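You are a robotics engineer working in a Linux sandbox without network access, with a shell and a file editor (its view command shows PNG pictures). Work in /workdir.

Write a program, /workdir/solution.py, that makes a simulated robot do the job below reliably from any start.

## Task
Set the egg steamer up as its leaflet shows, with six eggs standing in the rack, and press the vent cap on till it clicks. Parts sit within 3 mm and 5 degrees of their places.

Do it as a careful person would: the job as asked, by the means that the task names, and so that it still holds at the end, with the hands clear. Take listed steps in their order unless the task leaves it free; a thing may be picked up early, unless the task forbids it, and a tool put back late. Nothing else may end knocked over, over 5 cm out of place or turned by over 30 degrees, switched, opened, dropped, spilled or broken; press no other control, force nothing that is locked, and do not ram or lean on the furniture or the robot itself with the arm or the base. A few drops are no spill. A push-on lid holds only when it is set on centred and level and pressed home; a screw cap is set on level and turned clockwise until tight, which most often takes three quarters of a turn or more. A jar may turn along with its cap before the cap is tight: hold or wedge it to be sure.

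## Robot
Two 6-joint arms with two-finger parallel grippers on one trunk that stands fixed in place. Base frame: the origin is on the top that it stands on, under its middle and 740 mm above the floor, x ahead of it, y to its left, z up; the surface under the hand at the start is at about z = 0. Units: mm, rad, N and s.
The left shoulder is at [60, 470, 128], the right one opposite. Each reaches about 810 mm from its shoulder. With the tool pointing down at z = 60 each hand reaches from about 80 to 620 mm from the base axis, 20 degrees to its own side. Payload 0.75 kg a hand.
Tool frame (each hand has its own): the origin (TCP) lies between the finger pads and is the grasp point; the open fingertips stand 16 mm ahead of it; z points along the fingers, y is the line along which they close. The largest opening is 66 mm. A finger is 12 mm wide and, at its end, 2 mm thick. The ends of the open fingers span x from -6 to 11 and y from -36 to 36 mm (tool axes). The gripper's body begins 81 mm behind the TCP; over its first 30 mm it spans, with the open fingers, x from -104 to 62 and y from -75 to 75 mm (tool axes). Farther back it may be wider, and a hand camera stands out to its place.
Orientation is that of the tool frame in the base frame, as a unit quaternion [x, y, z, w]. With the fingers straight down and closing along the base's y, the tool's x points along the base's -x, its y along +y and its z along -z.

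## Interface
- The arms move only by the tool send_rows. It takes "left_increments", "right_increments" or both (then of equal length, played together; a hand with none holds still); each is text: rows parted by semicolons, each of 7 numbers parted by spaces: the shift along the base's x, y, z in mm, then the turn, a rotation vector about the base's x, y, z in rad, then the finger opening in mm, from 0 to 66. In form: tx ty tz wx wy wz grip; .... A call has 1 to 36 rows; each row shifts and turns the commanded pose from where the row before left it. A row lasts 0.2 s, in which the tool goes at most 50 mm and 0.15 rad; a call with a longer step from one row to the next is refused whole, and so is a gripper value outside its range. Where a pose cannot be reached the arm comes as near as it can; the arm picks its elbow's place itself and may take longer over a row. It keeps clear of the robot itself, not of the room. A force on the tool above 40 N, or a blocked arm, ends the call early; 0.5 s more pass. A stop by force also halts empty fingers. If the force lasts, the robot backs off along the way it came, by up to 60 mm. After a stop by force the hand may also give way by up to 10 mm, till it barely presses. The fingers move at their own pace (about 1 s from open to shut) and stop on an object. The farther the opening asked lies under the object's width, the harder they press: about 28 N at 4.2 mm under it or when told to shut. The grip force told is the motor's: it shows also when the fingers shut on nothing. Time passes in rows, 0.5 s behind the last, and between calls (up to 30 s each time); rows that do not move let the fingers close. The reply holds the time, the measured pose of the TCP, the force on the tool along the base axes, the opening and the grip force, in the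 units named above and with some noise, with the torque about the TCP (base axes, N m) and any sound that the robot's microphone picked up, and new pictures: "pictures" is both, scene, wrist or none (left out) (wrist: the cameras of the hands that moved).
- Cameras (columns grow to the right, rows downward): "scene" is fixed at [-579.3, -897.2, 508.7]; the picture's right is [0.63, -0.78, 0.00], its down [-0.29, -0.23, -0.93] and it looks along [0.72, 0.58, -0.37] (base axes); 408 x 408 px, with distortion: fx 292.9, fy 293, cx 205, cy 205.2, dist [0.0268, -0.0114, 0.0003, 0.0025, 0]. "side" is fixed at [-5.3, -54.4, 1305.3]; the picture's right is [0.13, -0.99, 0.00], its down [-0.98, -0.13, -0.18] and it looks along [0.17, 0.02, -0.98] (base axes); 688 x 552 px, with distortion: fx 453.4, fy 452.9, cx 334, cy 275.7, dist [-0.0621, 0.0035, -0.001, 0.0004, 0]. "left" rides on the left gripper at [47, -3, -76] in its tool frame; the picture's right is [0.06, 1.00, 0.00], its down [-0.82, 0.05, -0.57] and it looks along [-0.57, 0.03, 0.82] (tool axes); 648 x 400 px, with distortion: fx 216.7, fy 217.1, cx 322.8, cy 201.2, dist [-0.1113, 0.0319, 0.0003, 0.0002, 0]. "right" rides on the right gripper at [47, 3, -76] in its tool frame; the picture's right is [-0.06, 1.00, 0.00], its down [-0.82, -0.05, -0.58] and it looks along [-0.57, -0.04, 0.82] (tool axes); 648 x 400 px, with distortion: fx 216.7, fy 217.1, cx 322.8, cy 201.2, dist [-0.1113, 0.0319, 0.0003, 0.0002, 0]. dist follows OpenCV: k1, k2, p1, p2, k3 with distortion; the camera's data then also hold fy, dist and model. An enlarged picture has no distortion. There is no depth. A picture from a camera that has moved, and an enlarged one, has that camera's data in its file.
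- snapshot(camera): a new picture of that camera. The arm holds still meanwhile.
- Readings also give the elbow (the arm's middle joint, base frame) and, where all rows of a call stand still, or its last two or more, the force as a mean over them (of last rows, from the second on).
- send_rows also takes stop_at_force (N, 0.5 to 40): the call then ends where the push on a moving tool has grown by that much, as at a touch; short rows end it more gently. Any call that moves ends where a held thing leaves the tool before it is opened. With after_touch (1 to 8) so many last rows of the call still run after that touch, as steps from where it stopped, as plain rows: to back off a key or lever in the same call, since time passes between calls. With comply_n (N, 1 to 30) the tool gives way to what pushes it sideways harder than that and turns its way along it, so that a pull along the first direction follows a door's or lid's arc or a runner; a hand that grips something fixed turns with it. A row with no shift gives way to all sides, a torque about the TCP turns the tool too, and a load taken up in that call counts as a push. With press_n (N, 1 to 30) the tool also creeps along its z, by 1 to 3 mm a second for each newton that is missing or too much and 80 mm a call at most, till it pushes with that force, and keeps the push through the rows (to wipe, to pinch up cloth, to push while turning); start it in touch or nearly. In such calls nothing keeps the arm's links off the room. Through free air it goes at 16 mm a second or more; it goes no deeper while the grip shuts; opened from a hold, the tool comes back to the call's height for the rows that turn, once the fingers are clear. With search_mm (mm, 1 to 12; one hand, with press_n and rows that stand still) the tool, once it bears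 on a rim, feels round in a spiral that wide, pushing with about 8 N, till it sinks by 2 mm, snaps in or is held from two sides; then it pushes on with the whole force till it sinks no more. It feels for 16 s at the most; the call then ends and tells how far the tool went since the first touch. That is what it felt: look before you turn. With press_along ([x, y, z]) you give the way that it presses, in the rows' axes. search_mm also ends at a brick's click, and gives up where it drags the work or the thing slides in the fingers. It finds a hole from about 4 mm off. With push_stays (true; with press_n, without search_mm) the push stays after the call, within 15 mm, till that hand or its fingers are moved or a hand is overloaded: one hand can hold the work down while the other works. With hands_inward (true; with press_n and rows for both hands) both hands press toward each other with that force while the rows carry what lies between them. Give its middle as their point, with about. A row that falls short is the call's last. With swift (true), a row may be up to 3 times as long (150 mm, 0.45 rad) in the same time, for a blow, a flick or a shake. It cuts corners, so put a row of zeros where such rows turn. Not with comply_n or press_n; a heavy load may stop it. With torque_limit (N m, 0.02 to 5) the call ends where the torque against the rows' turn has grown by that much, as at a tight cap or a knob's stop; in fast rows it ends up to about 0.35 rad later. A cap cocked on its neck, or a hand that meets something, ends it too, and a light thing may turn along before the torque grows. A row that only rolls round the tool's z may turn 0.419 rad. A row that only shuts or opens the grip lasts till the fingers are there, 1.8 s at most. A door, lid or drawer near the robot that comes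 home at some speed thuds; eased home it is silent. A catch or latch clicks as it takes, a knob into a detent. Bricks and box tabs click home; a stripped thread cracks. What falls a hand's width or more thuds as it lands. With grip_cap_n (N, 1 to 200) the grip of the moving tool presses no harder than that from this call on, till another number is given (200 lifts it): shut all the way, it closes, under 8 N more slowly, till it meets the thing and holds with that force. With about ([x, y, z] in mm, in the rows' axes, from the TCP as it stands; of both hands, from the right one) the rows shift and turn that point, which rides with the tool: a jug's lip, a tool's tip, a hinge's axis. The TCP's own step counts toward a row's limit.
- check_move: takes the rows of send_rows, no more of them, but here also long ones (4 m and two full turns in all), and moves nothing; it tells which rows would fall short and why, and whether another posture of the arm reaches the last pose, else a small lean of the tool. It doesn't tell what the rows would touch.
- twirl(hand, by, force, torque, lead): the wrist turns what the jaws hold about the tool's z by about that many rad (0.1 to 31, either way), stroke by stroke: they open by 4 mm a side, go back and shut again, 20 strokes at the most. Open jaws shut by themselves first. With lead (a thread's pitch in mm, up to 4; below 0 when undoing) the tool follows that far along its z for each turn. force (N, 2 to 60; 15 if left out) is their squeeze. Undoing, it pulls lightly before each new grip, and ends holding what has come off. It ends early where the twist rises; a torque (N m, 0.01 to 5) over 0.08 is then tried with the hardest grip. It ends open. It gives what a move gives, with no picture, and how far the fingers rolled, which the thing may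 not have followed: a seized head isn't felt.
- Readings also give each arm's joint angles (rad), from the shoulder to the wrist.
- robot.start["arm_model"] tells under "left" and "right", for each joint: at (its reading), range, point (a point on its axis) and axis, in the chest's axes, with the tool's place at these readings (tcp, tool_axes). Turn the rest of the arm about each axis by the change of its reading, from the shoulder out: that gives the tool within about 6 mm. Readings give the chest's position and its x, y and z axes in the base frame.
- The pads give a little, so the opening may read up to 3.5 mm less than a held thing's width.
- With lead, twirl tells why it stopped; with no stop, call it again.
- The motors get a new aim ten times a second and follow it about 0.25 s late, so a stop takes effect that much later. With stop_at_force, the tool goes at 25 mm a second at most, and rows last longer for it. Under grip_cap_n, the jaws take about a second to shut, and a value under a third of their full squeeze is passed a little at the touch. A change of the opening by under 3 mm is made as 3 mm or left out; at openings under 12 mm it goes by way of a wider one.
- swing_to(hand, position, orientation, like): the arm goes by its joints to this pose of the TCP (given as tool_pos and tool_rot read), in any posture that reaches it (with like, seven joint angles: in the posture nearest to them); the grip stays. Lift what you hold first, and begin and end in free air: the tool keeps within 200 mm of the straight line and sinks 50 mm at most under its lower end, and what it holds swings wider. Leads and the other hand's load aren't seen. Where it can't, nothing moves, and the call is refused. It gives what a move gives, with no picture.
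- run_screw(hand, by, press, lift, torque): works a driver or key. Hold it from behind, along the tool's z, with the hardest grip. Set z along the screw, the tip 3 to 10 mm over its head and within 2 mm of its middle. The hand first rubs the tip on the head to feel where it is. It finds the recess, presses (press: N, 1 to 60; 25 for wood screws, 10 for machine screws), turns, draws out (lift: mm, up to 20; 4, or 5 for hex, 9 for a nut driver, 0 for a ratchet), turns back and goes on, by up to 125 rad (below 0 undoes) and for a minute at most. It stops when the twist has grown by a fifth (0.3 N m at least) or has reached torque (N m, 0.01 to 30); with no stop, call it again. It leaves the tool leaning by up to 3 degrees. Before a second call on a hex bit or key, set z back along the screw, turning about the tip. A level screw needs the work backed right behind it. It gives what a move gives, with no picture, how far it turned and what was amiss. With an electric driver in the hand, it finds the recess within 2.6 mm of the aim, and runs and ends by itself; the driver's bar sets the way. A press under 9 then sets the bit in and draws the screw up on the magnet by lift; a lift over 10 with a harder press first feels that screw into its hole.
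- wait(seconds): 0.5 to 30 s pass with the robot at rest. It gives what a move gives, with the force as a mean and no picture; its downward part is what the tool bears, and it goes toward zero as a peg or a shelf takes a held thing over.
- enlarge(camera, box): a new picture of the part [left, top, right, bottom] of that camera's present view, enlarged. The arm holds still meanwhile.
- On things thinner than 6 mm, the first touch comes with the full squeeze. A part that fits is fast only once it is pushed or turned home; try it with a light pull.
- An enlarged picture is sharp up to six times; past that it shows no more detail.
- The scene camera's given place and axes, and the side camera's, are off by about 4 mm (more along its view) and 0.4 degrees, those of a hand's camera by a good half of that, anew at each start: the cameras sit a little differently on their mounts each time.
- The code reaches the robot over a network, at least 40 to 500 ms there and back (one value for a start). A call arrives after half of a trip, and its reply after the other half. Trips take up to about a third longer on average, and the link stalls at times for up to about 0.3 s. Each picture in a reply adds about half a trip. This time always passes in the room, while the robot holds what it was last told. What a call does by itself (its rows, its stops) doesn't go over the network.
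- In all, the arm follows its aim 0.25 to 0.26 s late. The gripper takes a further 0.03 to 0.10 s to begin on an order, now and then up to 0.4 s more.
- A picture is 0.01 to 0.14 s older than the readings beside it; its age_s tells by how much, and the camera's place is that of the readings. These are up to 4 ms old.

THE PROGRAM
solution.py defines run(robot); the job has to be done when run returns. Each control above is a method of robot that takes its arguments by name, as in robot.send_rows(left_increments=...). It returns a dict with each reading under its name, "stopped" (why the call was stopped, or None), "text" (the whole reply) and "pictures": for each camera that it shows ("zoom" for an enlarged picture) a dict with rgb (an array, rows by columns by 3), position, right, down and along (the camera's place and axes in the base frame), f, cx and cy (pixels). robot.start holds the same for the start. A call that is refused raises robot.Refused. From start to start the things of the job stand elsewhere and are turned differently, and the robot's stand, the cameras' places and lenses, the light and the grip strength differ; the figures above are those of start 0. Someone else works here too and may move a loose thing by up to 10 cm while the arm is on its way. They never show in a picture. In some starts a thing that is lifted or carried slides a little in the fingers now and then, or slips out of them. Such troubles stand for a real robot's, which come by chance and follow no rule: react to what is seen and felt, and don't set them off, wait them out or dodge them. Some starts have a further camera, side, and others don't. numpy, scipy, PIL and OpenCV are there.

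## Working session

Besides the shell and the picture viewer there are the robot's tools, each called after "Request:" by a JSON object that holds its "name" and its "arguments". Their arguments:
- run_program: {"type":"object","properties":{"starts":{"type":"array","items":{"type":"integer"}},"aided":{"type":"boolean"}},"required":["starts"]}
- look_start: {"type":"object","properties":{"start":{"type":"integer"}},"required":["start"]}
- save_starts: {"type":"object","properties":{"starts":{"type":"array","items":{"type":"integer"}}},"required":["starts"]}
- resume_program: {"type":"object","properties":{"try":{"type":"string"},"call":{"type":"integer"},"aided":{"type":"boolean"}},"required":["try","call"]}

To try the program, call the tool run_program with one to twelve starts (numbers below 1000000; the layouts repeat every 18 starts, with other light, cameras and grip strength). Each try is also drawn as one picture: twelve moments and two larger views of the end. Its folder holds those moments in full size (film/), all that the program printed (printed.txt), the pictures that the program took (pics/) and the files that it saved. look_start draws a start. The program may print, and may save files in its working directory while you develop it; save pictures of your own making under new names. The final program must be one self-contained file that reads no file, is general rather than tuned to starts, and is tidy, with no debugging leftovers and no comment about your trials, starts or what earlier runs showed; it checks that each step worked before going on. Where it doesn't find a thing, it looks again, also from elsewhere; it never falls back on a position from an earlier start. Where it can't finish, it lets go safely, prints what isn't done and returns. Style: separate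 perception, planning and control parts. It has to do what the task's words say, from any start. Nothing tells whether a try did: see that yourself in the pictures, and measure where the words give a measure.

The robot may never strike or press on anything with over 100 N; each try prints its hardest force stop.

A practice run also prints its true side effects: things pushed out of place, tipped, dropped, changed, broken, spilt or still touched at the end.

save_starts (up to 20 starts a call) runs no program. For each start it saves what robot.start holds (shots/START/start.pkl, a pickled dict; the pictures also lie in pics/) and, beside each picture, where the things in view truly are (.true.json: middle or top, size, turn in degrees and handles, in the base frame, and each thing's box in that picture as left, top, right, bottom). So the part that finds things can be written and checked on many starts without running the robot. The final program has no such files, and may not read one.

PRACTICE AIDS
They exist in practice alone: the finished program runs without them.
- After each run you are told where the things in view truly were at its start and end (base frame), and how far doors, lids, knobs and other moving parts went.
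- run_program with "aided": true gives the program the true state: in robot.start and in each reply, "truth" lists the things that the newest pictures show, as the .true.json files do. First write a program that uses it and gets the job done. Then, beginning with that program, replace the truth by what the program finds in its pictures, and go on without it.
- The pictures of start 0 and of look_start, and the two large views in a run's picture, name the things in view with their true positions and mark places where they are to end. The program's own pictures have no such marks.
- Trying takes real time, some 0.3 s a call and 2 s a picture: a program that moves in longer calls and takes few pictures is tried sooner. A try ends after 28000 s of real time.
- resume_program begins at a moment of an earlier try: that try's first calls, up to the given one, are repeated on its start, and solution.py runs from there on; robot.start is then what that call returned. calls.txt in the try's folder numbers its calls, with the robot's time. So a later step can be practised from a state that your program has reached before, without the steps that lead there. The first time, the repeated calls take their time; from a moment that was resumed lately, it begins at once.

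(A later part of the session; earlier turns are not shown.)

View /workdir/tmp/m0.png

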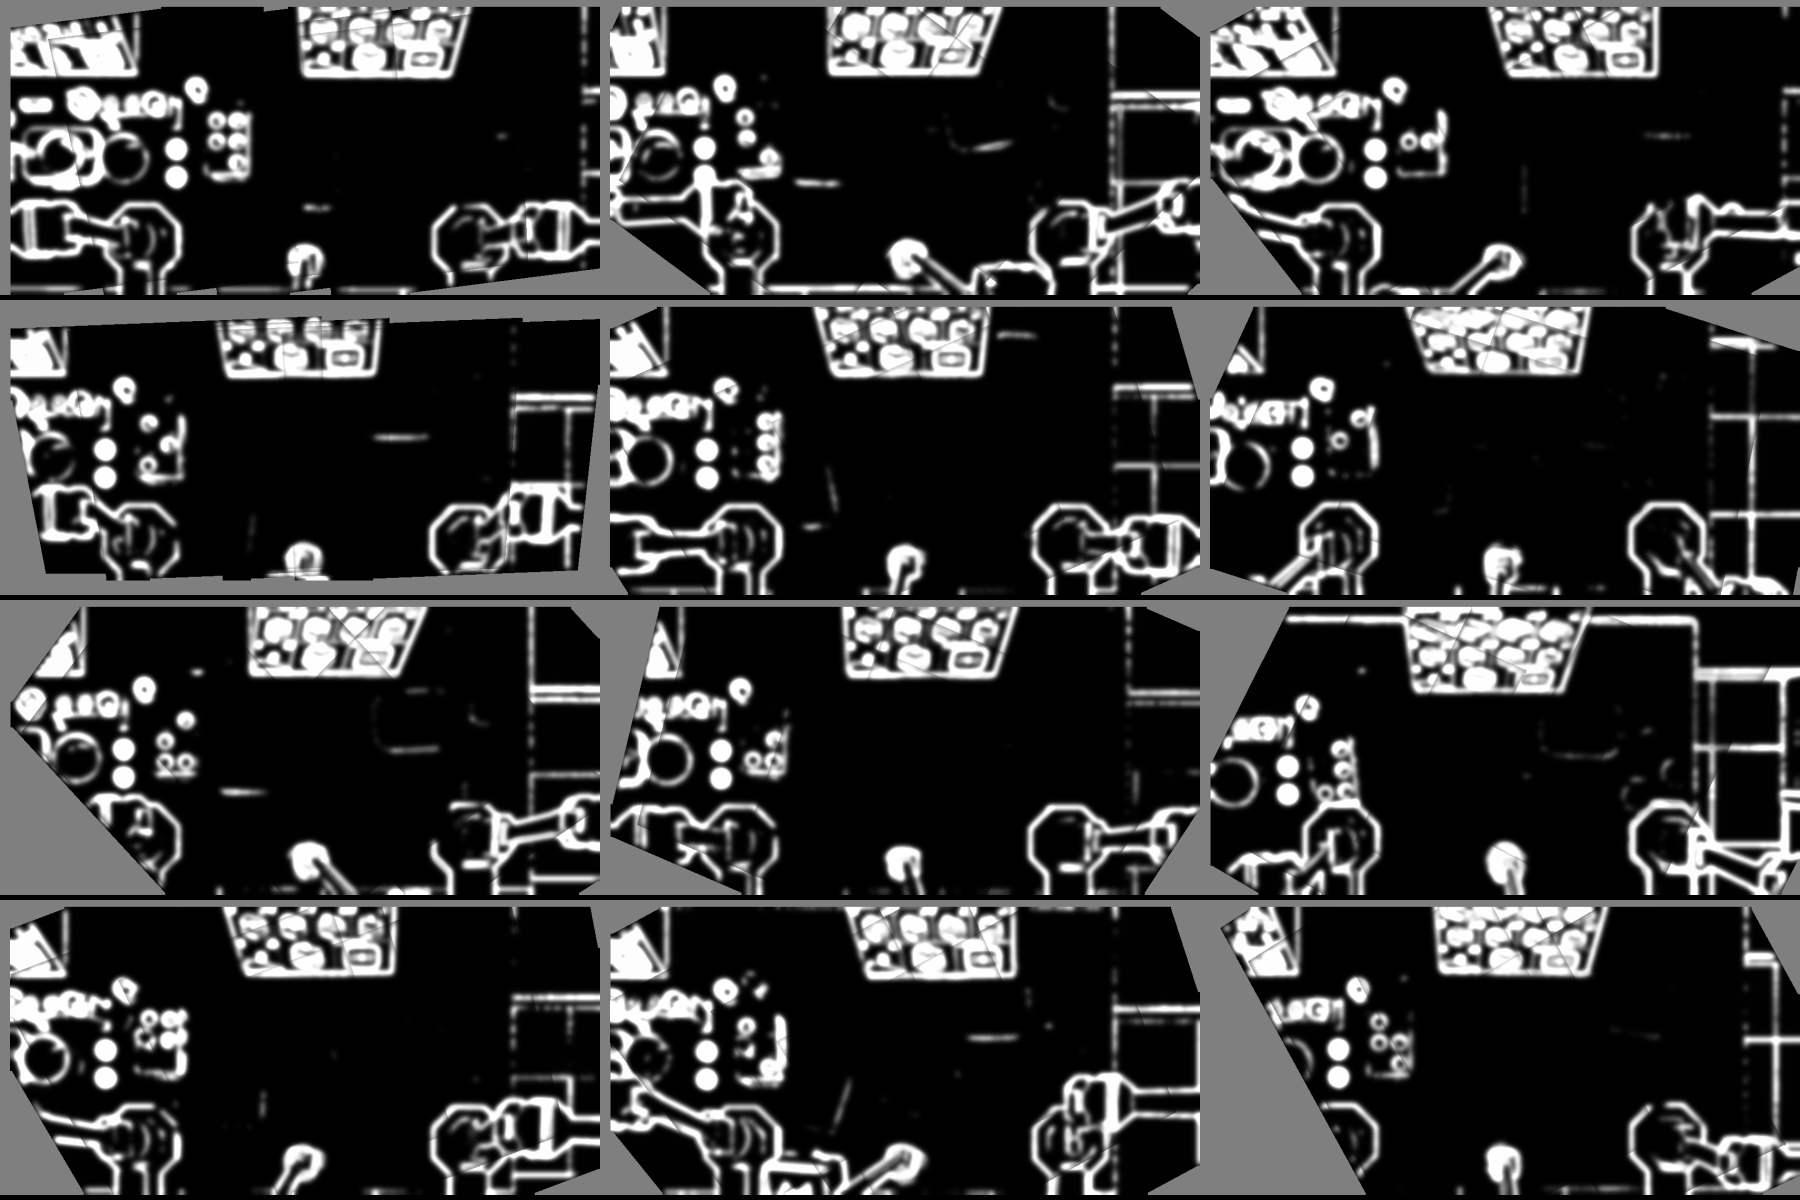

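```bash
cd /workdir && ls -la . src dev && wc -l src/* && cat build.sh && cat src/00_geometry.py src/10_models.py
```

```text
.:
total 128
drwxr-xr-x 10 agent agent  4096 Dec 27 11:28 .
drwxr-xr-x 22 root  root   4096 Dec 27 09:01 ..
-rwxr-xr-x  1 agent agent   188 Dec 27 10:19 build.sh
drwxr-xr-x  3 agent agent  4096 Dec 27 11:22 dev
drwxr-xr-x  2 agent agent  4096 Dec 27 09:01 pics
drwxr-xr-x 28 agent agent  4096 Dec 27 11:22 runs
drwxr-xr-x 40 agent agent  4096 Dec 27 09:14 shots
-rw-r--r--  1 agent agent 73925 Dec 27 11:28 solution.py
drwxr-xr-x  2 agent agent  4096 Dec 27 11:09 src
drwxr-xr-x  2 agent agent  4096 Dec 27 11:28 src_v1
drwxr-xr-x  3 agent agent  4096 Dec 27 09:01 start0
drwxr-xr-x  2 agent agent  4096 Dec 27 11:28 tmp
-rw-r--r--  1 agent agent   851 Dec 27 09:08 tools_truth.py

dev:
total 156
drwxr-xr-x  3 agent agent  4096 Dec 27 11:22 .
drwxr-xr-x 10 agent agent  4096 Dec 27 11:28 ..
drwxr-xr-x  2 agent agent  4096 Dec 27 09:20 __pycache__
-rw-r--r--  1 agent agent   406 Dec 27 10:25 aided.py
-rw-r--r--  1 agent agent  2338 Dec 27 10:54 carve.py
-rw-r--r--  1 agent agent  1358 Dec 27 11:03 collect.py
-rw-r--r--  1 agent agent  4215 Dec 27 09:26 fit0.py
-rw-r--r--  1 agent agent 10024 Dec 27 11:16 fit_exp.py
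-rw-r--r--  1 agent agent  2602 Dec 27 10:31 hook.py
-rw-r--r--  1 agent agent  4802 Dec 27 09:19 lib0.py
-rw-r--r--  1 agent agent   707 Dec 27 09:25 mont.py
-rw-r--r--  1 agent agent  1093 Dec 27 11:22 noise.py
-rw-r--r--  1 agent agent   558 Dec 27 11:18 plot.py
-rw-r--r--  1 agent agent   583 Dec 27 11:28 replay.py
-rw-r--r--  1 agent agent  1987 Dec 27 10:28 show.py
-rw-r--r--  1 agent agent 73925 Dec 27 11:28 sol.py
-rw-r--r--  1 agent agent   600 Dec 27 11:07 surv.py

src:
total 100
drwxr-xr-x  2 agent agent  4096 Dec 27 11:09 .
drwxr-xr-x 10 agent agent  4096 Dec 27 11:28 ..
-rw-r--r--  1 agent agent  3123 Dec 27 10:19 00_geometry.py
-rw-r--r--  1 agent agent 13257 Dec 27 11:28 10_models.py
-rw-r--r--  1 agent agent 10070 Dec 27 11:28 20_fitting.py
-rw-r--r--  1 agent agent  6735 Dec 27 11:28 22_finding.py
-rw-r--r--  1 agent agent 12951 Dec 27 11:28 25_world.py
-rw-r--r--  1 agent agent  6975 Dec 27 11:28 30_eyes.py
-rw-r--r--  1 agent agent  9935 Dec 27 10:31 40_planning.py
-rw-r--r--  1 agent agent  5012 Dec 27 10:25 50_control.py
-rw-r--r--  1 agent agent  5867 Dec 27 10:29 60_job.py
  111 src/00_geometry.py
  283 src/10_models.py
  195 src/20_fitting.py
  129 src/22_finding.py
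  283 src/25_world.py
  141 src/30_eyes.py
  220 src/40_planning.py
  104 src/50_control.py
  135 src/60_job.py
 1601 total
#!/bin/bash
# build.sh [extra files]: concatenates src parts (and dev extras) into solution.py / dev/sol.py
cd /workdir
cat src/[0-9]*.py > dev/sol.py
cat src/[0-9]*.py "$@" > solution.py
"""Set the egg steamer up as its leaflet shows.

Order of work: water dish, egg rack, six eggs, clear collar, upper tier, two
omelette cups, lid, vent cap (pressed on until it clicks).

The file has five parts:
  models      shapes of the steamer's parts, of the hand and of the arm
  perception  finds parts in pictures and fits their edges; one Kalman filter
              holds their poses together with the errors of arms and cameras
  planning    chooses hand, grasp and path, free of collisions
  control     moves the soft arms to within a millimetre and works the fingers
  job         picks, places and checks each part, and recovers from mishaps

Lengths are in mm, angles in rad. A pose is a 4 x 4 matrix. A twist is a shift
and a rotation vector, six numbers, taken about a stated point.
"""
import itertools
from dataclasses import dataclass

import cv2
import numpy as np
from scipy.spatial.transform import Rotation

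UP = np.array([0.0, 0.0, 1.0])


def pose(rotation=None, origin=(0, 0, 0)):
    out = np.eye(4)
    if rotation is not None:
        out[:3, :3] = rotation
    out[:3, 3] = origin
    return out


def inverse(frame):
    back = frame[:3, :3].T
    return pose(back, -back @ frame[:3, 3])


def apply(frame, points):
    return np.asarray(points) @ frame[:3, :3].T + frame[:3, 3]


def turn(vector):
    return cv2.Rodrigues(np.array(vector, float))[0]


def turn_y(angle):
    c, s = np.cos(angle), np.sin(angle)
    return np.array([[c, 0, s], [0, 1, 0], [-s, 0, c]])


def turn_z(angle):
    c, s = np.cos(angle), np.sin(angle)
    return np.array([[c, -s, 0], [s, c, 0], [0, 0, 1]])


def nudged(frame, twist):
    """The frame moved by a twist about its own origin, in its parent's axes."""
    return pose(turn(twist[3:]) @ frame[:3, :3], frame[:3, 3] + twist[:3])


def shifted(frame, shift):
    return pose(frame[:3, :3], frame[:3, 3] + shift)


def twist_between(start, end):
    spin = Rotation.from_matrix(end[:3, :3] @ start[:3, :3].T).as_rotvec()
    return np.r_[end[:3, 3] - start[:3, 3], spin]


def lever(about, point):
    """Matrix that restates a twist about one point as a twist about another."""
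    x, y, z = np.asarray(point, float) - about
    out = np.eye(6)
    out[:3, 3:] = [[0, z, -y], [-z, 0, x], [y, -x, 0]]
    return out


def in_parent_axes(frame):
    """Matrix that restates a twist in the frame's axes in those of its parent."""
    return np.kron(np.eye(2), frame[:3, :3])


def spread(across, up, tilt, yaw):
    """Covariance of a twist from its standard deviations."""
    return np.diag(np.square([across, across, up, tilt, tilt, yaw]))


def unit(vectors):
    return vectors / (np.linalg.norm(vectors, axis=-1, keepdims=True) + 1e-12)


def wrapped(angle, period=2 * np.pi):
    return (angle + period / 2) % period - period / 2


def heading(frame):
    return np.arctan2(frame[1, 0], frame[0, 0])


def lean(frame):
    """Angle between the frame's z axis and the vertical."""
    return np.arccos(np.clip(frame[2, 2], -1, 1))


def distance(a, b):
    """Horizontal distance between two poses."""
    return np.hypot(*(a[:2, 3] - b[:2, 3]))


# =============================================================================
# Models
# =============================================================================

STACK_CORE = (64.0, 34.0)   # all the stacked parts are offsets of this rectangle


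def ring(radius, z, core=(0, 0), at=(0, 0), step=3.0):
    """Points and tangents (n x 6) of a level outline, `radius` outside a rectangle."""
    points, normals = [], []
    for quarter, signs in enumerate(((1, 1), (-1, 1), (-1, -1), (1, -1))):
        count = max(4, int(radius * np.pi / 2 / step))
        angles = (quarter + (np.arange(count) + 0.5) / count) * np.pi / 2
        outward = np.c_[np.cos(angles), np.sin(angles)]
        corner = np.multiply(signs, core)
        points.append(corner + radius * outward)
        normals.append(outward)
        side = turn_z((quarter + 1) * np.pi / 2)[:2, :2]
        along = np.arange(step / 2, 2 * core[quarter % 2], step)
        points.append(corner + radius * side[:, 0] + along[:, None] * side[:, 1])
        normals.append(np.tile(side[:, 0], (len(along), 1)))
    points, normals = np.vstack(points) + at, np.vstack(normals)
    zeros = np.zeros(len(points))
    return np.c_[points, zeros + z, -normals[:, 1], normals[:, 0], zeros]


def rim(radius, z):
    return ring(radius, z, STACK_CORE, step=4.0)


def line(start, end, step=1.5):
    """Points and tangents (n x 6) of a straight edge."""
    start, span = np.array(start, float), np.subtract(end, start)
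    count = max(2, int(np.linalg.norm(span) / step))
    points = start + (np.arange(count)[:, None] + 0.5) / count * span
    return np.c_[points, np.tile(unit(span), (count, 1))]


class Solid:
    """A profile of (offset, height) corners swept round a rectangle or an axis."""

    CELL, BORDER = 0.25, 25.0

    def __init__(self, profile, core=(0, 0), holes=(), clear=False):
        self.profile = np.array(profile, float)
        self.core, self.holes, self.clear = core, holes, clear
        self.low = self.profile.min(0) - self.BORDER
        self.high = self.profile.max(0) + self.BORDER
        cells = np.ceil((self.high - self.low) / self.CELL).astype(int) + 1
        inside = np.zeros(cells[::-1], np.uint8)
        corners = np.round((self.profile - self.low) / self.CELL).astype(np.int32)
        cv2.fillPoly(inside, [corners], 1)
        outward, inward = (cv2.distanceTransform(mask, cv2.DIST_L2, 5)
                           for mask in (1 - inside, inside))
        self.field = (outward - inward) * self.CELL

    def clearance(self, points):
        """Signed distance of points from the surface, below zero inside."""
        x = np.abs(points[..., 0]) - self.core[0]
        y = np.abs(points[..., 1]) - self.core[1]
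        offset = np.hypot(np.maximum(x, 0), np.maximum(y, 0))
        u = np.clip(offset, self.low[0], self.high[0])
        v = np.clip(points[..., 2], self.low[1], self.high[1])
        gap = self.field[((v - self.low[1]) / self.CELL + 0.5).astype(int),
                         ((u - self.low[0]) / self.CELL + 0.5).astype(int)]
        gap = gap + np.hypot(offset - u, points[..., 2] - v)
        for hole_x, hole_y, radius in self.holes:
            gap = np.maximum(gap, radius - np.hypot(points[..., 0] - hole_x,
                                                    points[..., 1] - hole_y))
        return gap


def block(radius, bottom, top, **rest):
    return Solid([(-9, bottom), (radius, bottom), (radius, top), (-9, top)], **rest)


def lathe_outline(profile, eye):
    """Silhouette (n x 6) of a turned surface as seen from `eye`."""
    middle = (profile[1:] + profile[:-1]) / 2
    slope = unit(np.diff(profile, axis=0))
    angles = np.linspace(0, 2 * np.pi, 72, endpoint=False)
    outward = np.c_[np.cos(angles), np.sin(angles), np.zeros(len(angles))]
    points = middle[:, None, :1] * outward + middle[:, None, 1:] * UP
    normals = slope[:, None, 1:] * outward - slope[:, None, :1] * UP
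    facing = ((eye - points) * normals).sum(-1)
    found = []
    for axis in (0, 1):
        following = np.roll(facing, -1, axis)
        crossing = facing * following < 0
        if axis == 0:
            crossing[-1] = False
        share = (facing[crossing] / (facing - following)[crossing])[:, None]
        point, normal = (a[crossing] + share * (np.roll(a, -1, axis) - a)[crossing]
                         for a in (points, normals))
        found.append(np.c_[point, unit(np.cross(normal, point - eye))])
    return np.vstack(found)


class Kind:
    """Shape and look of one sort of part, in its own frame with z up."""

    def __init__(self, name, solids, edges=(), lathes=(), count=1):
        self.name, self.solids, self.count = name, solids, count
        self.edges = np.vstack(edges) if edges else np.zeros((0, 6))
        self.lathes = [np.array(profile, float) for profile in lathes]
        self.round = solids[0].core == (0, 0)
        self.skin = np.vstack([ring(max(radius, 1), z, solid.core, step=14)[:, :3]
                               for solid in solids for radius, z in self._corners(solid)])
        self.bottom, self.top = self.skin[:, 2].min(), self.skin[:, 2].max()
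        self.radius = np.hypot(*self.skin[:, :2].T).max()
        self.half_size = self.skin[:, :2].max(0)

    @staticmethod
    def _corners(solid):
        return solid.profile[::max(1, len(solid.profile) // 8)]

    def outline(self, eye):
        """All edges (n x 6) that may show from `eye`, hidden ones included."""
        return np.vstack([self.edges] + [lathe_outline(p, eye) for p in self.lathes])

    def clearance(self, points, opaque_only=False):
        gaps = [s.clearance(points) for s in self.solids if not (opaque_only and s.clear)]
        return np.min(gaps, 0) if gaps else np.full(points.shape[:-1], np.inf)


def egg_profile():
    angles = np.linspace(-np.pi / 2, np.pi / 2, 37)
    return np.c_[21.5 * np.cos(angles), np.where(angles < 0, 25.5, 30.5) * np.sin(angles)]


def wall(radius, bottom, top):
    return np.linspace((radius, bottom), (radius, top), int(top - bottom))


RACK_HOLES = [(x, y) for x in (0, -59, 59) for y in (-29, 29)]
TIER_HOLES = [(-50, 0), (50, 0)]

BASE = Kind(
    "steamer base",
    [Solid([(-9, 0), (43, 0), (43, 47), (40.5, 51), (36.3, 51), (33.75, 46.5), (33.75, 43),
            (23.7, 43), (22, 40), (22, 20), (-9, 20)], STACK_CORE)],
    [rim(40.5, 51), rim(36.3, 51), rim(23.7, 43), ring(20.3, 20.3, (49.7, 19.7))])
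DISH = Kind(
    "water dish",
    [Solid([(-9, 0), (16, 0), (20.5, 19), (18.3, 19), (14.2, 2), (-9, 2)], STACK_CORE)],
    [rim(20.5, 19), rim(18.3, 19), rim(14.2, 2.2)])
RACK = Kind(
    "egg rack",
    [block(29, 0, 3, core=STACK_CORE, holes=[(x, y, 18.7) for x, y in RACK_HOLES]),
     block(2.5, 3, 34, core=(22.5, 0))],
    [rim(29, 3)] + [ring(18.7, 3, at=hole) for hole in RACK_HOLES])
COLLAR = Kind(
    "clear collar",
    [Solid([(30, 0), (32.8, 0), (32.8, 60), (30, 60)], STACK_CORE, clear=True),
     Solid([(32.8, 54.5), (35.3, 54.5), (35.3, 60), (32.8, 60)], STACK_CORE)],
    [rim(35.3, 60), rim(32.8, 60), rim(32.8, 54.5), rim(35.3, 54.5)])
TIER = Kind(
    "upper tier",
    [Solid([(-9, 0), (29, 0), (29, 5), (37.5, 5), (37.5, 15), (35.7, 15), (33.6, 12),
            (33.6, 8), (-9, 8)], STACK_CORE, holes=[(x, y, 25) for x, y in TIER_HOLES]),
     block(2.5, 8, 35, core=(0, 22.5))],
    [rim(37.5, 15)] + [ring(25, 8, at=hole) for hole in TIER_HOLES]
    + [ring(3.8, 8, at=(x, y)) for x in (-16, 16) for y in (-46, 46)])
LID = Kind(
    "lid",
    [Solid([(30, 0), (33, 0), (33, 24), (18, 38), (-9, 38), (-9, 35), (17, 35), (30, 23)],
           STACK_CORE, clear=True),
     Solid([(-9, 38), (17, 38), (16, 53.7), (8, 53.7), (8, 59), (6, 63), (-9, 63)])],
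    [rim(33, 23.8), rim(18, 38), ring(16, 53.7, step=1.5), ring(17, 38, step=1.5),
     ring(4, 63, step=1.0)])
EGG = Kind("egg", [Solid(egg_profile())], lathes=[egg_profile()], count=6)
CUP = Kind(
    "omelette cup",
    [Solid([(-9, 0), (22, 0), (24, 8), (28, 8), (28, 26), (25.3, 26), (20, 3), (-9, 3)])],
    [ring(28, 26, step=2), ring(25.3, 26, step=2)], [wall(28, 10, 25)], count=2)
CAP = Kind(
    "vent cap", [block(15, 0, 16)], [ring(14.3, 16, step=1.5), ring(15, 0.5, step=1.5)],
    [wall(15, 1, 15)])
PARTS = (BASE, DISH, RACK, EGG, COLLAR, TIER, CUP, LID, CAP)

FINGERTIP = np.array([3.0, 0.0, 16.0])      # midway between the fingertips, in the tool frame


def finger_corners(side, opening, back):
    """Corners of a finger's section, `back` behind its tip, in the tool frame."""
    inner, outer = 0.07 * back, min(2.15 + 0.39 * back, 27)
    return np.array([(x, side * (opening / 2 + y), FINGERTIP[2] - back)
                     for x in (8.2 + 0.214 * back, -1.7 - 0.302 * back) for y in (inner, outer)])


def finger_edges(opening):
    """The fingertips' silhouette (n x 6) in the hand's own camera."""
    edges = []
    for side in (-1, 1):
        tip, root = (finger_corners(side, opening, back) for back in (0, 35))
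        edges += [line(tip[1], root[1]), line(tip[2], root[2]), line(tip[0], tip[2], 0.5)[:-5]]
    return np.vstack(edges)


def finger_hulls(opening):
    """Corners of convex pieces that together cover both fingers."""
    hulls = []
    for side in (-1, 1):
        hulls.append(np.vstack([finger_corners(side, opening, back) for back in (0, 55)]))
        hulls.append(np.array([(x, side * (opening / 2 + y), z) for y in (3, 28)
                               for x, z in ((-20, -39), (20, -39), (28, -48), (31, -56),
                                            (24, -76), (-20, -90))]))
    return hulls


def hand_skin(opening):
    """Points on the fingers and the gripper's body, in the tool frame."""
    points = []
    for side, back in itertools.product((-1, 1), (0, 4, 8, 13, 19, 26, 35, 45, 57, 70, 85)):
        corners = finger_corners(side, opening, back)
        points += [corners, (corners[:2] + corners[2:]) / 2]
    boxes = (((-25, 0, 25), np.linspace(-75, 75, 7), (-81, -110)),      # rail
             ((45, 62), (-10, 10), (-72, -95)),                         # hand camera
             ((-60, -82, -104), (-25, 0, 25), (-95, -140)),             # camera bracket
             ((-35, 35), (-35, 35), (-150, -200)))                      # wrist
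    return np.vstack(points + [list(itertools.product(*box)) for box in boxes])


class Linkage:
    """Kinematics of one arm: waist, shoulder, elbow, forearm roll, pitch, tool roll.

    The angles are those of a z-y-y-z-y-z chain that points straight up at zero.
    """

    def __init__(self, start, hand):
        model = start["arm_model"][hand]
        moving = [0, 1, 3, 4, 5, 6]
        chest = np.round(start["chest position"])
        points = np.array(model["point"])[moving] + chest
        self.start_tool = pose(Rotation.from_matrix(np.transpose(model["tool_axes"])).as_matrix(),
                               model["tcp"] + chest)
        self.shoulder = points[1]
        chain = [points[1], points[2], points[4], self.start_tool[:3, 3]]
        self.lengths = np.linalg.norm(np.diff(chain, axis=0), axis=1)
        self.limits = np.array(model["range"])[moving]
        bias = self.solve(self.start_tool) - np.array(model["at"])[moving]
        self.limits[[1, 2, 4]] += bias[[1, 2, 4], None]

    def frames(self, q):
        """The tool's pose, the joints' axes and a point on each."""
        rotation, point, axes, points = np.eye(3), self.shoulder, [], []
        links = (0, self.lengths[0], self.lengths[1], 0, 0, self.lengths[2])
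        for angle, rolls, link in zip(q, (True, False, False, True, False, True), links):
            axes.append(rotation[:, 2 if rolls else 1])
            points.append(point)
            rotation = rotation @ (turn_z(angle) if rolls else turn_y(angle))
            point = point + link * rotation[:, 2]
        return pose(rotation, point), np.array(axes), np.array(points)

    def tool(self, q):
        return self.frames(q)[0]

    def jacobian(self, q):
        """Twist about the tool's origin for a unit turn of each joint."""
        tool, axes, points = self.frames(q)
        return np.vstack([np.cross(axes, tool[:3, 3] - points).T, axes.T])

    def solve(self, tool):
        """Joint angles for a tool pose; out of reach, the arm is stretched toward it."""
        upper, fore, hand = self.lengths
        x, y, z = tool[:3, 3] - hand * tool[:3, 2] - self.shoulder
        reach = np.hypot(x, y)
        cosine = (reach ** 2 + z ** 2 - upper ** 2 - fore ** 2) / (2 * upper * fore)
        elbow = np.arccos(np.clip(cosine, -1, 1))
        waist = np.arctan2(y, x)
        shoulder = np.arctan2(reach, z) - np.arctan2(fore * np.sin(elbow),
                                                     upper + fore * np.cos(elbow))
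        wrist = (turn_z(waist) @ turn_y(shoulder + elbow)).T @ tool[:3, :3]
        return np.array([waist, shoulder, elbow, np.arctan2(wrist[1, 2], wrist[0, 2]),
                         np.arccos(np.clip(wrist[2, 2], -1, 1)),
                         np.arctan2(wrist[2, 1], -wrist[2, 0])])

    def margin(self, q):
        """How far a posture is from the joints' limits and from singular postures."""
        return min((q - self.limits[:, 0]).min(), (self.limits[:, 1] - q).min(),
                   q[2] - 0.2, q[4] - 0.25, 1.9 - abs(q[3]))
```

```bash
cd /workdir && cat src/20_fitting.py src/22_finding.py
```

```text
# =============================================================================
# Perception: pictures and edge fitting
# =============================================================================

def edge_field(rgb, blur=1.0):
    """Colour gradients of a picture (6 channels) and the level of their noise."""
    tones = cv2.GaussianBlur(16 * np.sqrt(rgb.astype(np.float32) + 8), (0, 0), blur)
    gradients = np.dstack([cv2.Sobel(tones, -1, 1, 0), cv2.Sobel(tones, -1, 0, 1)]) / 8
    strength = np.linalg.norm(gradients[::3, ::3], axis=2)
    return gradients, max(1.5, 2.0 * np.median(strength[strength > 0]))


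def direction_field(gradients, noise):
    """Edge direction at each pixel as (cos, sin) of twice its angle, faded where weak."""
    gx, gy = gradients[..., :3], gradients[..., 3:]
    field = np.dstack([(gx * gx - gy * gy).sum(2), 2 * (gx * gy).sum(2)])
    return field / (np.linalg.norm(field, axis=2, keepdims=True) + np.float32(2 * noise ** 2))


def doubled(normals):
    """Directions as (cos, sin) of twice their angle, which makes their sign immaterial."""
    return np.c_[normals[:, 0] ** 2 - normals[:, 1] ** 2, 2 * normals.prod(1)]


def sample(image, pixels):
    """Values of an image of any number of channels at a 2-D grid of pixel positions."""
    grid = pixels.astype(np.float32)
    return np.dstack([cv2.remap(image[..., i:i + 3], grid, None, cv2.INTER_LINEAR)
                      for i in range(0, image.shape[2], 3)])


class Picture:
    """One picture with its lens. `given` is the camera's pose as the robot reads it."""

    def __init__(self, camera, data):
        self.camera, self.rgb = camera, data["rgb"]
        self.size = np.array(self.rgb.shape[1::-1])
        self.focal = np.array([data["f"], data.get("fy", data["f"])])
        self.centre = np.array([data["cx"], data["cy"]])
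        self.lens = np.array(data.get("dist", np.zeros(5)), float)
        axes = np.transpose([data["right"], data["down"], data["along"]])
        self.given = pose(Rotation.from_matrix(axes).as_matrix(), data["position"])
        self._edges, self._directions = None, {}

    def project(self, points):
        """Pixels of points given in the camera's frame."""
        flat = np.clip(points[..., :2] / np.maximum(points[..., 2:], 1e-3), -3, 3)
        x, y = flat[..., 0], flat[..., 1]
        k1, k2, p1, p2, k3 = self.lens
        r2 = x * x + y * y
        gain = 1 + r2 * (k1 + r2 * (k2 + r2 * k3))
        bent = np.stack([x * gain + 2 * p1 * x * y + p2 * (r2 + 2 * x * x),
                         y * gain + p1 * (r2 + 2 * y * y) + 2 * p2 * x * y], -1)
        return bent * self.focal + self.centre

    def shows(self, points, border=3):
        pixels = self.project(points)
        inside = ((pixels > border) & (pixels < self.size - 1 - border)).all(-1)
        return inside & (points[..., 2] > 10)

    @property
    def edges(self):
        if self._edges is None:
            self._edges = edge_field(self.rgb)
        return self._edges

    def directions(self, blur):
        if blur not in self._directions:
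            self._directions[blur] = cv2.GaussianBlur(direction_field(*self.edges), (0, 0), blur)
        return self._directions[blur]


@dataclass
class Fit:
    """Result of an edge fit, as a twist of the thing about its origin."""
    twist: np.ndarray       # best guess, prior included
    weight: np.ndarray      # information matrix of the picture alone
    pull: np.ndarray        # information vector of the picture alone
    score: float            # how much of the visible outline lies on edges, 0 to 1
    weakest: float          # the same for those edges whose direction fares worst
    seen: float             # how much of the outline was in view, 0 to 1


class EdgeFitter:
    """Fits the pose of an outline to the edges of one picture."""

    HYPOTHESES = 6000
    FLOOR = spread(0.12, 0.2, 0.002, 0.001)     # no fit is trusted further than this

    def __init__(self, picture, camera_pose):
        self.picture = picture
        self.to_camera = inverse(camera_pose)

    def fit(self, outline_at, start, prior):
        """`outline_at(pose)` gives the visible edges (n x 6, own frame) and their share."""
        edges, _ = outline_at(start)
        if len(edges) < 12:
            return None
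        firmness = np.linalg.inv(prior)
        fits = [self._refine(outline_at, start, firmness, guess)
                for guess in self._search(edges[::len(edges) // 160 + 1], start, prior)]
        return max(filter(None, fits), default=None,
                   key=lambda fit: fit.score - 0.002 * fit.twist @ firmness @ fit.twist)

    def _refine(self, outline_at, start, firmness, twist):
        """Robust least squares on the distances to the nearest edges."""
        for number, window in enumerate((6, 4, 3, 3, 2.5, 2.5)):
            if number in (0, 3):
                edges, seen = outline_at(nudged(start, twist))
                if len(edges) < 12:
                    return None
            pixels, normals, motion, scale = self._image(edges, nudged(start, twist))
            slopes = np.einsum("ni,nij->nj", normals, motion)
            window = window * np.maximum(1, 0.4 * scale)
            offsets, strength = self._nearest_edges(pixels, normals, window)
            wanted = offsets + slopes @ twist
            variance = (0.3 ** 2 + (0.25 * scale) ** 2) * max(1, len(edges) / 20)
            for _ in range(4):
                misfit = wanted - slopes @ twist
                trust = strength / (1 + (misfit / (0.3 * window)) ** 2) / variance
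                weight, pull = (slopes.T * trust) @ slopes, (slopes.T * trust) @ wanted
                twist = np.linalg.solve(weight + firmness, pull)
        matched = strength * np.exp(-(misfit / (0.55 * window)) ** 2)
        by_direction = np.linalg.solve(normals.T @ normals + 0.02 * len(edges) * np.eye(2),
                                       (normals.T * matched) @ normals)
        damping = np.linalg.inv(np.eye(6) + weight @ self.FLOOR)
        return Fit(twist, damping @ weight, damping @ pull, matched.mean(),
                   np.linalg.eigvals(by_direction).real.min(), seen)

    def _image(self, edges, frame):
        """Pixels, normals, pixel motion for a twist, and pixels per mm of edge points."""
        def pixels_of(points):
            return self.picture.project(apply(self.to_camera, points))

        points = apply(frame, edges[:, :3])
        pixels = pixels_of(points)
        shift = np.stack([pixels_of(points + 0.01 * axis) - pixels for axis in np.eye(3)], -1) * 100
        along = unit(np.einsum("nij,nj->ni", shift, edges[:, 3:] @ frame[:3, :3].T))
        spin = np.cross((points - frame[:3, 3])[:, None], shift)
        scale = self.picture.focal[0] / np.maximum(apply(self.to_camera, points)[:, 2], 10)
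        return pixels, np.c_[-along[:, 1], along[:, 0]], np.concatenate([shift, spin], -1), scale

    def _search(self, edges, start, prior):
        """A few promising twists from grids over the prior, from coarse to fine."""
        _, normals, motion, _ = self._image(edges, start)
        root = np.linalg.cholesky(prior)
        effect = np.einsum("ni,nij->nj", normals, motion) @ root / np.sqrt(len(edges))
        _, pixels_per_sigma, modes = np.linalg.svd(effect, full_matrices=False)
        pixels_per_sigma = np.maximum(pixels_per_sigma, 1e-6)
        to_twist = root @ modes.T / pixels_per_sigma     # from a shift of the outline in pixels

        def ranked(middle, reach, blur):
            steps = np.floor(reach / (1.6 * blur))
            grid = 1.6 * blur * np.array(
                list(itertools.product(*(np.arange(-n, n + 1) for n in steps))))
            pixels, normals, motion, _ = self._image(edges, nudged(start, to_twist @ middle))
            moved = (grid @ (motion @ to_twist).reshape(-1, 6).T).reshape(len(grid), -1, 2)
            field = sample(self.picture.directions(blur), pixels + moved)
            match = field.reshape(len(grid), -1) @ doubled(normals).ravel() / len(edges)
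            unlikely = np.square((middle + grid) / pixels_per_sigma).sum(1)
            return middle + grid[np.argsort(0.004 / blur * unlikely - match)]

        reach, coarsest = 3 * pixels_per_sigma, 1.0
        while np.prod(2 * np.floor(reach / (1.6 * coarsest)) + 1) > self.HYPOTHESES:
            coarsest *= 1.5
        guesses, rest = [], ranked(np.zeros(6), reach, coarsest)
        while len(rest) and len(guesses) < (5 if coarsest > 2 else 2):
            best, blur = rest[0], coarsest
            rest = rest[np.abs(rest - best).max(1) > 3.3 * coarsest]
            while blur > 1.0:
                blur = max(1.0, blur / 1.5 ** 2)
                near = np.where(np.arange(6) < 3, 4.9, 1.7) * blur
                best = ranked(best, np.minimum(reach, near), blur)[0]
            guesses.append(to_twist @ best)
        return guesses

    def _nearest_edges(self, pixels, normals, window):
        """Offset along each normal to the most plausible edge, and that edge's strength."""
        gradients, noise = self.picture.edges
        steps = np.linspace(-1, 1, 21)
        found = sample(gradients, pixels[:, None] + (window[:, None] * steps)[..., None]
                       * normals[:, None])
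        nx, ny = normals[:, None, :1], normals[:, None, 1:]
        across = np.linalg.norm(found[..., :3] * nx + found[..., 3:] * ny, axis=2)
        along = np.linalg.norm(found[..., :3] * ny - found[..., 3:] * nx, axis=2)
        before, here, after = across[:, :-2], across[:, 1:-1], across[:, 2:]
        crisp = np.maximum(here - along[:, 1:-1], 0) * ((here >= before) & (here > after))
        strength = crisp ** 2 / (crisp ** 2 + noise ** 2)
        appeal = crisp / (crisp + noise) * np.exp(-1.5 * steps[1:-1] ** 2)
        pick = np.arange(len(pixels)), np.argmax(appeal, 1)
        curve = np.minimum(before[pick] - 2 * here[pick] + after[pick], -1e-6)
        fine = np.clip(0.5 * (before[pick] - after[pick]) / curve, -1, 1)
        return (steps[1:-1][pick[1]] + 0.1 * fine) * window, strength[pick]


# =============================================================================
# Perception: searching a picture
# =============================================================================

TABLE = np.array([(-90.0, -840.0), (720.0, 840.0)])     # corners of the area that is searched

# Bounds on log(red / green) and log(blue / green) for the small parts.
COLOURS = {EGG: ((-0.15, 0.2), (-0.3, 0.15)), CUP: ((0.5, 4), (0.1, 3)),
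           CAP: ((-0.1, 0.55), (-4, -0.6))}


class Finder:
    """Finds likely places of level parts in a picture, redrawn as seen from above."""

    CELL, BORDER = 3.0, 50      # size of a cell of the map; blank cells round it

    def __init__(self, picture, camera_pose):
        self.picture, self.to_camera = picture, inverse(camera_pose)
        self.eye = camera_pose[:3, 3]
        grid = self._grid(*TABLE, 20, 0)
        steep = np.linalg.norm(grid - self.eye, axis=2) < 1.7 * self.eye[2]
        shown = grid[picture.shows(apply(self.to_camera, grid)) & steep][:, :2]
        self.low, self.high = ((shown.min(0), shown.max(0) + 20) if len(shown)
                               else (TABLE[0], TABLE[0] + 20))

    @staticmethod
    def _grid(low, high, step, z):
        x, y = np.meshgrid(*(np.arange(a, b, step) for a, b in zip(low, high)))
        return np.dstack([x, y, np.full(x.shape, z)])

    def cast(self, points, z):
        """Where the lines of sight through points meet a level plane."""
        rays = points - self.eye
        return self.eye[:2] + rays[..., :2] * (z - self.eye[2]) / np.minimum(rays[..., 2:], -1)

    def from_above(self, z):
        """The picture's colours on a level plane in half cells, and where they are known."""
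        points = apply(self.to_camera, self._grid(self.low, self.high, self.CELL / 2, z))
        known = cv2.erode(np.uint8(self.picture.shows(points)), np.ones((7, 7)))
        return sample(self.picture.rgb, self.picture.project(points)) * known[..., None], known

    def _directions(self, z):
        colours, known = self.from_above(z)
        field = direction_field(*edge_field(colours)) * cv2.erode(known, np.ones((9, 9)))[..., None]
        field = cv2.GaussianBlur(field, (0, 0), 1.7)[::2, ::2]
        return np.pad(field, ((self.BORDER,) * 2, (self.BORDER,) * 2, (0, 0)))

    def _template(self, kind, frame, z):
        """Cell offsets and directions of a part's outline, cast onto a level plane."""
        edges = kind.outline(apply(inverse(frame), self.eye))
        edges = edges[::len(edges) // 70 + 1]
        flat = self.cast(apply(frame, [edges[:, :3], edges[:, :3] + 0.1 * edges[:, 3:]]), z)
        offsets = np.round((flat[0] - frame[:2, 3]) / self.CELL).astype(int)
        return (np.clip(offsets, -self.BORDER, self.BORDER),
                -doubled(unit(flat[1] - flat[0])).astype(np.float32) / len(edges))

    def places(self, kind, height, most):
        """The best (match, pose) pairs for a part whose origin is at `height`."""
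        z = height + (np.median(kind.edges[:, 2]) if len(kind.edges) else 0)
        field = self._directions(z)
        shape = np.array(field.shape[:2]) - 2 * self.BORDER
        yaws = [0.0] if kind.round else np.arange(30) * np.pi / 30
        match = np.zeros((len(yaws), *shape), np.float32)
        patch = int((0.2 if kind.round else 0.45) * (self.eye[2] - z) / self.CELL)
        for row, column in itertools.product(*(range(0, n, patch) for n in shape)):
            size = np.minimum(patch, shape - (row, column))
            middle = self.low + self.CELL * (np.array([column, row]) + size[::-1] / 2)
            windows = np.lib.stride_tricks.sliding_window_view(field, size, (0, 1))
            for layer, yaw in zip(match, yaws):
                offsets, directions = self._template(kind, pose(turn_z(yaw), (*middle, height)), z)
                columns, rows = (offsets + (column, row) + self.BORDER).T
                layer[row:row + size[0], column:column + size[1]] = np.tensordot(
                    directions, windows[rows, columns], 2)
        best = match.max(0)
        peaks = np.argwhere((best == cv2.dilate(best, np.ones((11, 11)))) & (best > 0.06))
        found = []
        for row, column in peaks[np.argsort(-best[tuple(peaks.T)])][:40 * most]:
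            frame = pose(turn_z(yaws[match[:, row, column].argmax()]),
                         (*(self.low + self.CELL * np.array([column, row])), height))
            if len(found) < most and self.has_colour(kind, frame):
                found.append((best[row, column], frame))
        return found

    def has_colour(self, kind, frame):
        """Whether the middle of a small part, were it at this pose, has the part's colour."""
        if kind not in COLOURS:
            return True
        points = frame[:3, 3] + ring(0.55 * kind.radius, max(0, kind.top + kind.bottom - 6))[:, :3]
        points = apply(self.to_camera, points)
        tones = np.log(sample(self.picture.rgb, self.picture.project(points)[None])[0] + 4.0)
        ratios = tones[:, ::2] - tones[:, 1:2]
        low, high = np.transpose(COLOURS[kind])
        fitting = ((ratios > low) & (ratios < high)).all(1) & self.picture.shows(points)
        if kind is EGG:
            fitting &= tones[:, 1] > np.log(0.8 * np.median(self.picture.rgb[::9, ::9, 1]) + 4)
        return fitting.mean() > 0.7


class Clutter:
    """A map of how much the table shows beside the known parts: 0 is bare, 1 crowded."""

    CELL = Finder.CELL / 2

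    def __init__(self):
        shape = np.ceil((TABLE[1] - TABLE[0]) / self.CELL).astype(int)[::-1] + 20
        self.total, self.views = np.zeros(shape), np.zeros(shape)

    def add(self, finder, things):
        z = 15.0
        colours, known = finder.from_above(z)
        gradients, noise = edge_field(colours)
        busy = np.float32(np.linalg.norm(gradients, axis=2) > 2.5 * noise)
        busy *= cv2.erode(known, np.ones((9, 9)))
        for thing in things:
            cells = (finder.cast(thing.points(), z) - finder.low) / self.CELL
            hull = cv2.convexHull(np.int32(cells))
            cv2.fillPoly(busy, [hull], 0)
            cv2.polylines(busy, [hull], True, 0, 10)
        column, row = np.round((finder.low - TABLE[0]) / self.CELL).astype(int)
        part = np.s_[row:row + len(busy), column:column + busy.shape[1]]
        self.total[part] += np.minimum(3 * cv2.GaussianBlur(busy, (0, 0), 5), 1) * known
        self.views[part] += known

    def around(self, points):
        """Clutter under each point; what has never been seen counts as half crowded."""
        columns, rows = ((np.clip(points[:, :2], *TABLE) - TABLE[0]) / self.CELL).astype(int).T
        return (self.total[rows, columns] + 0.005) / (self.views[rows, columns] + 0.01)
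```

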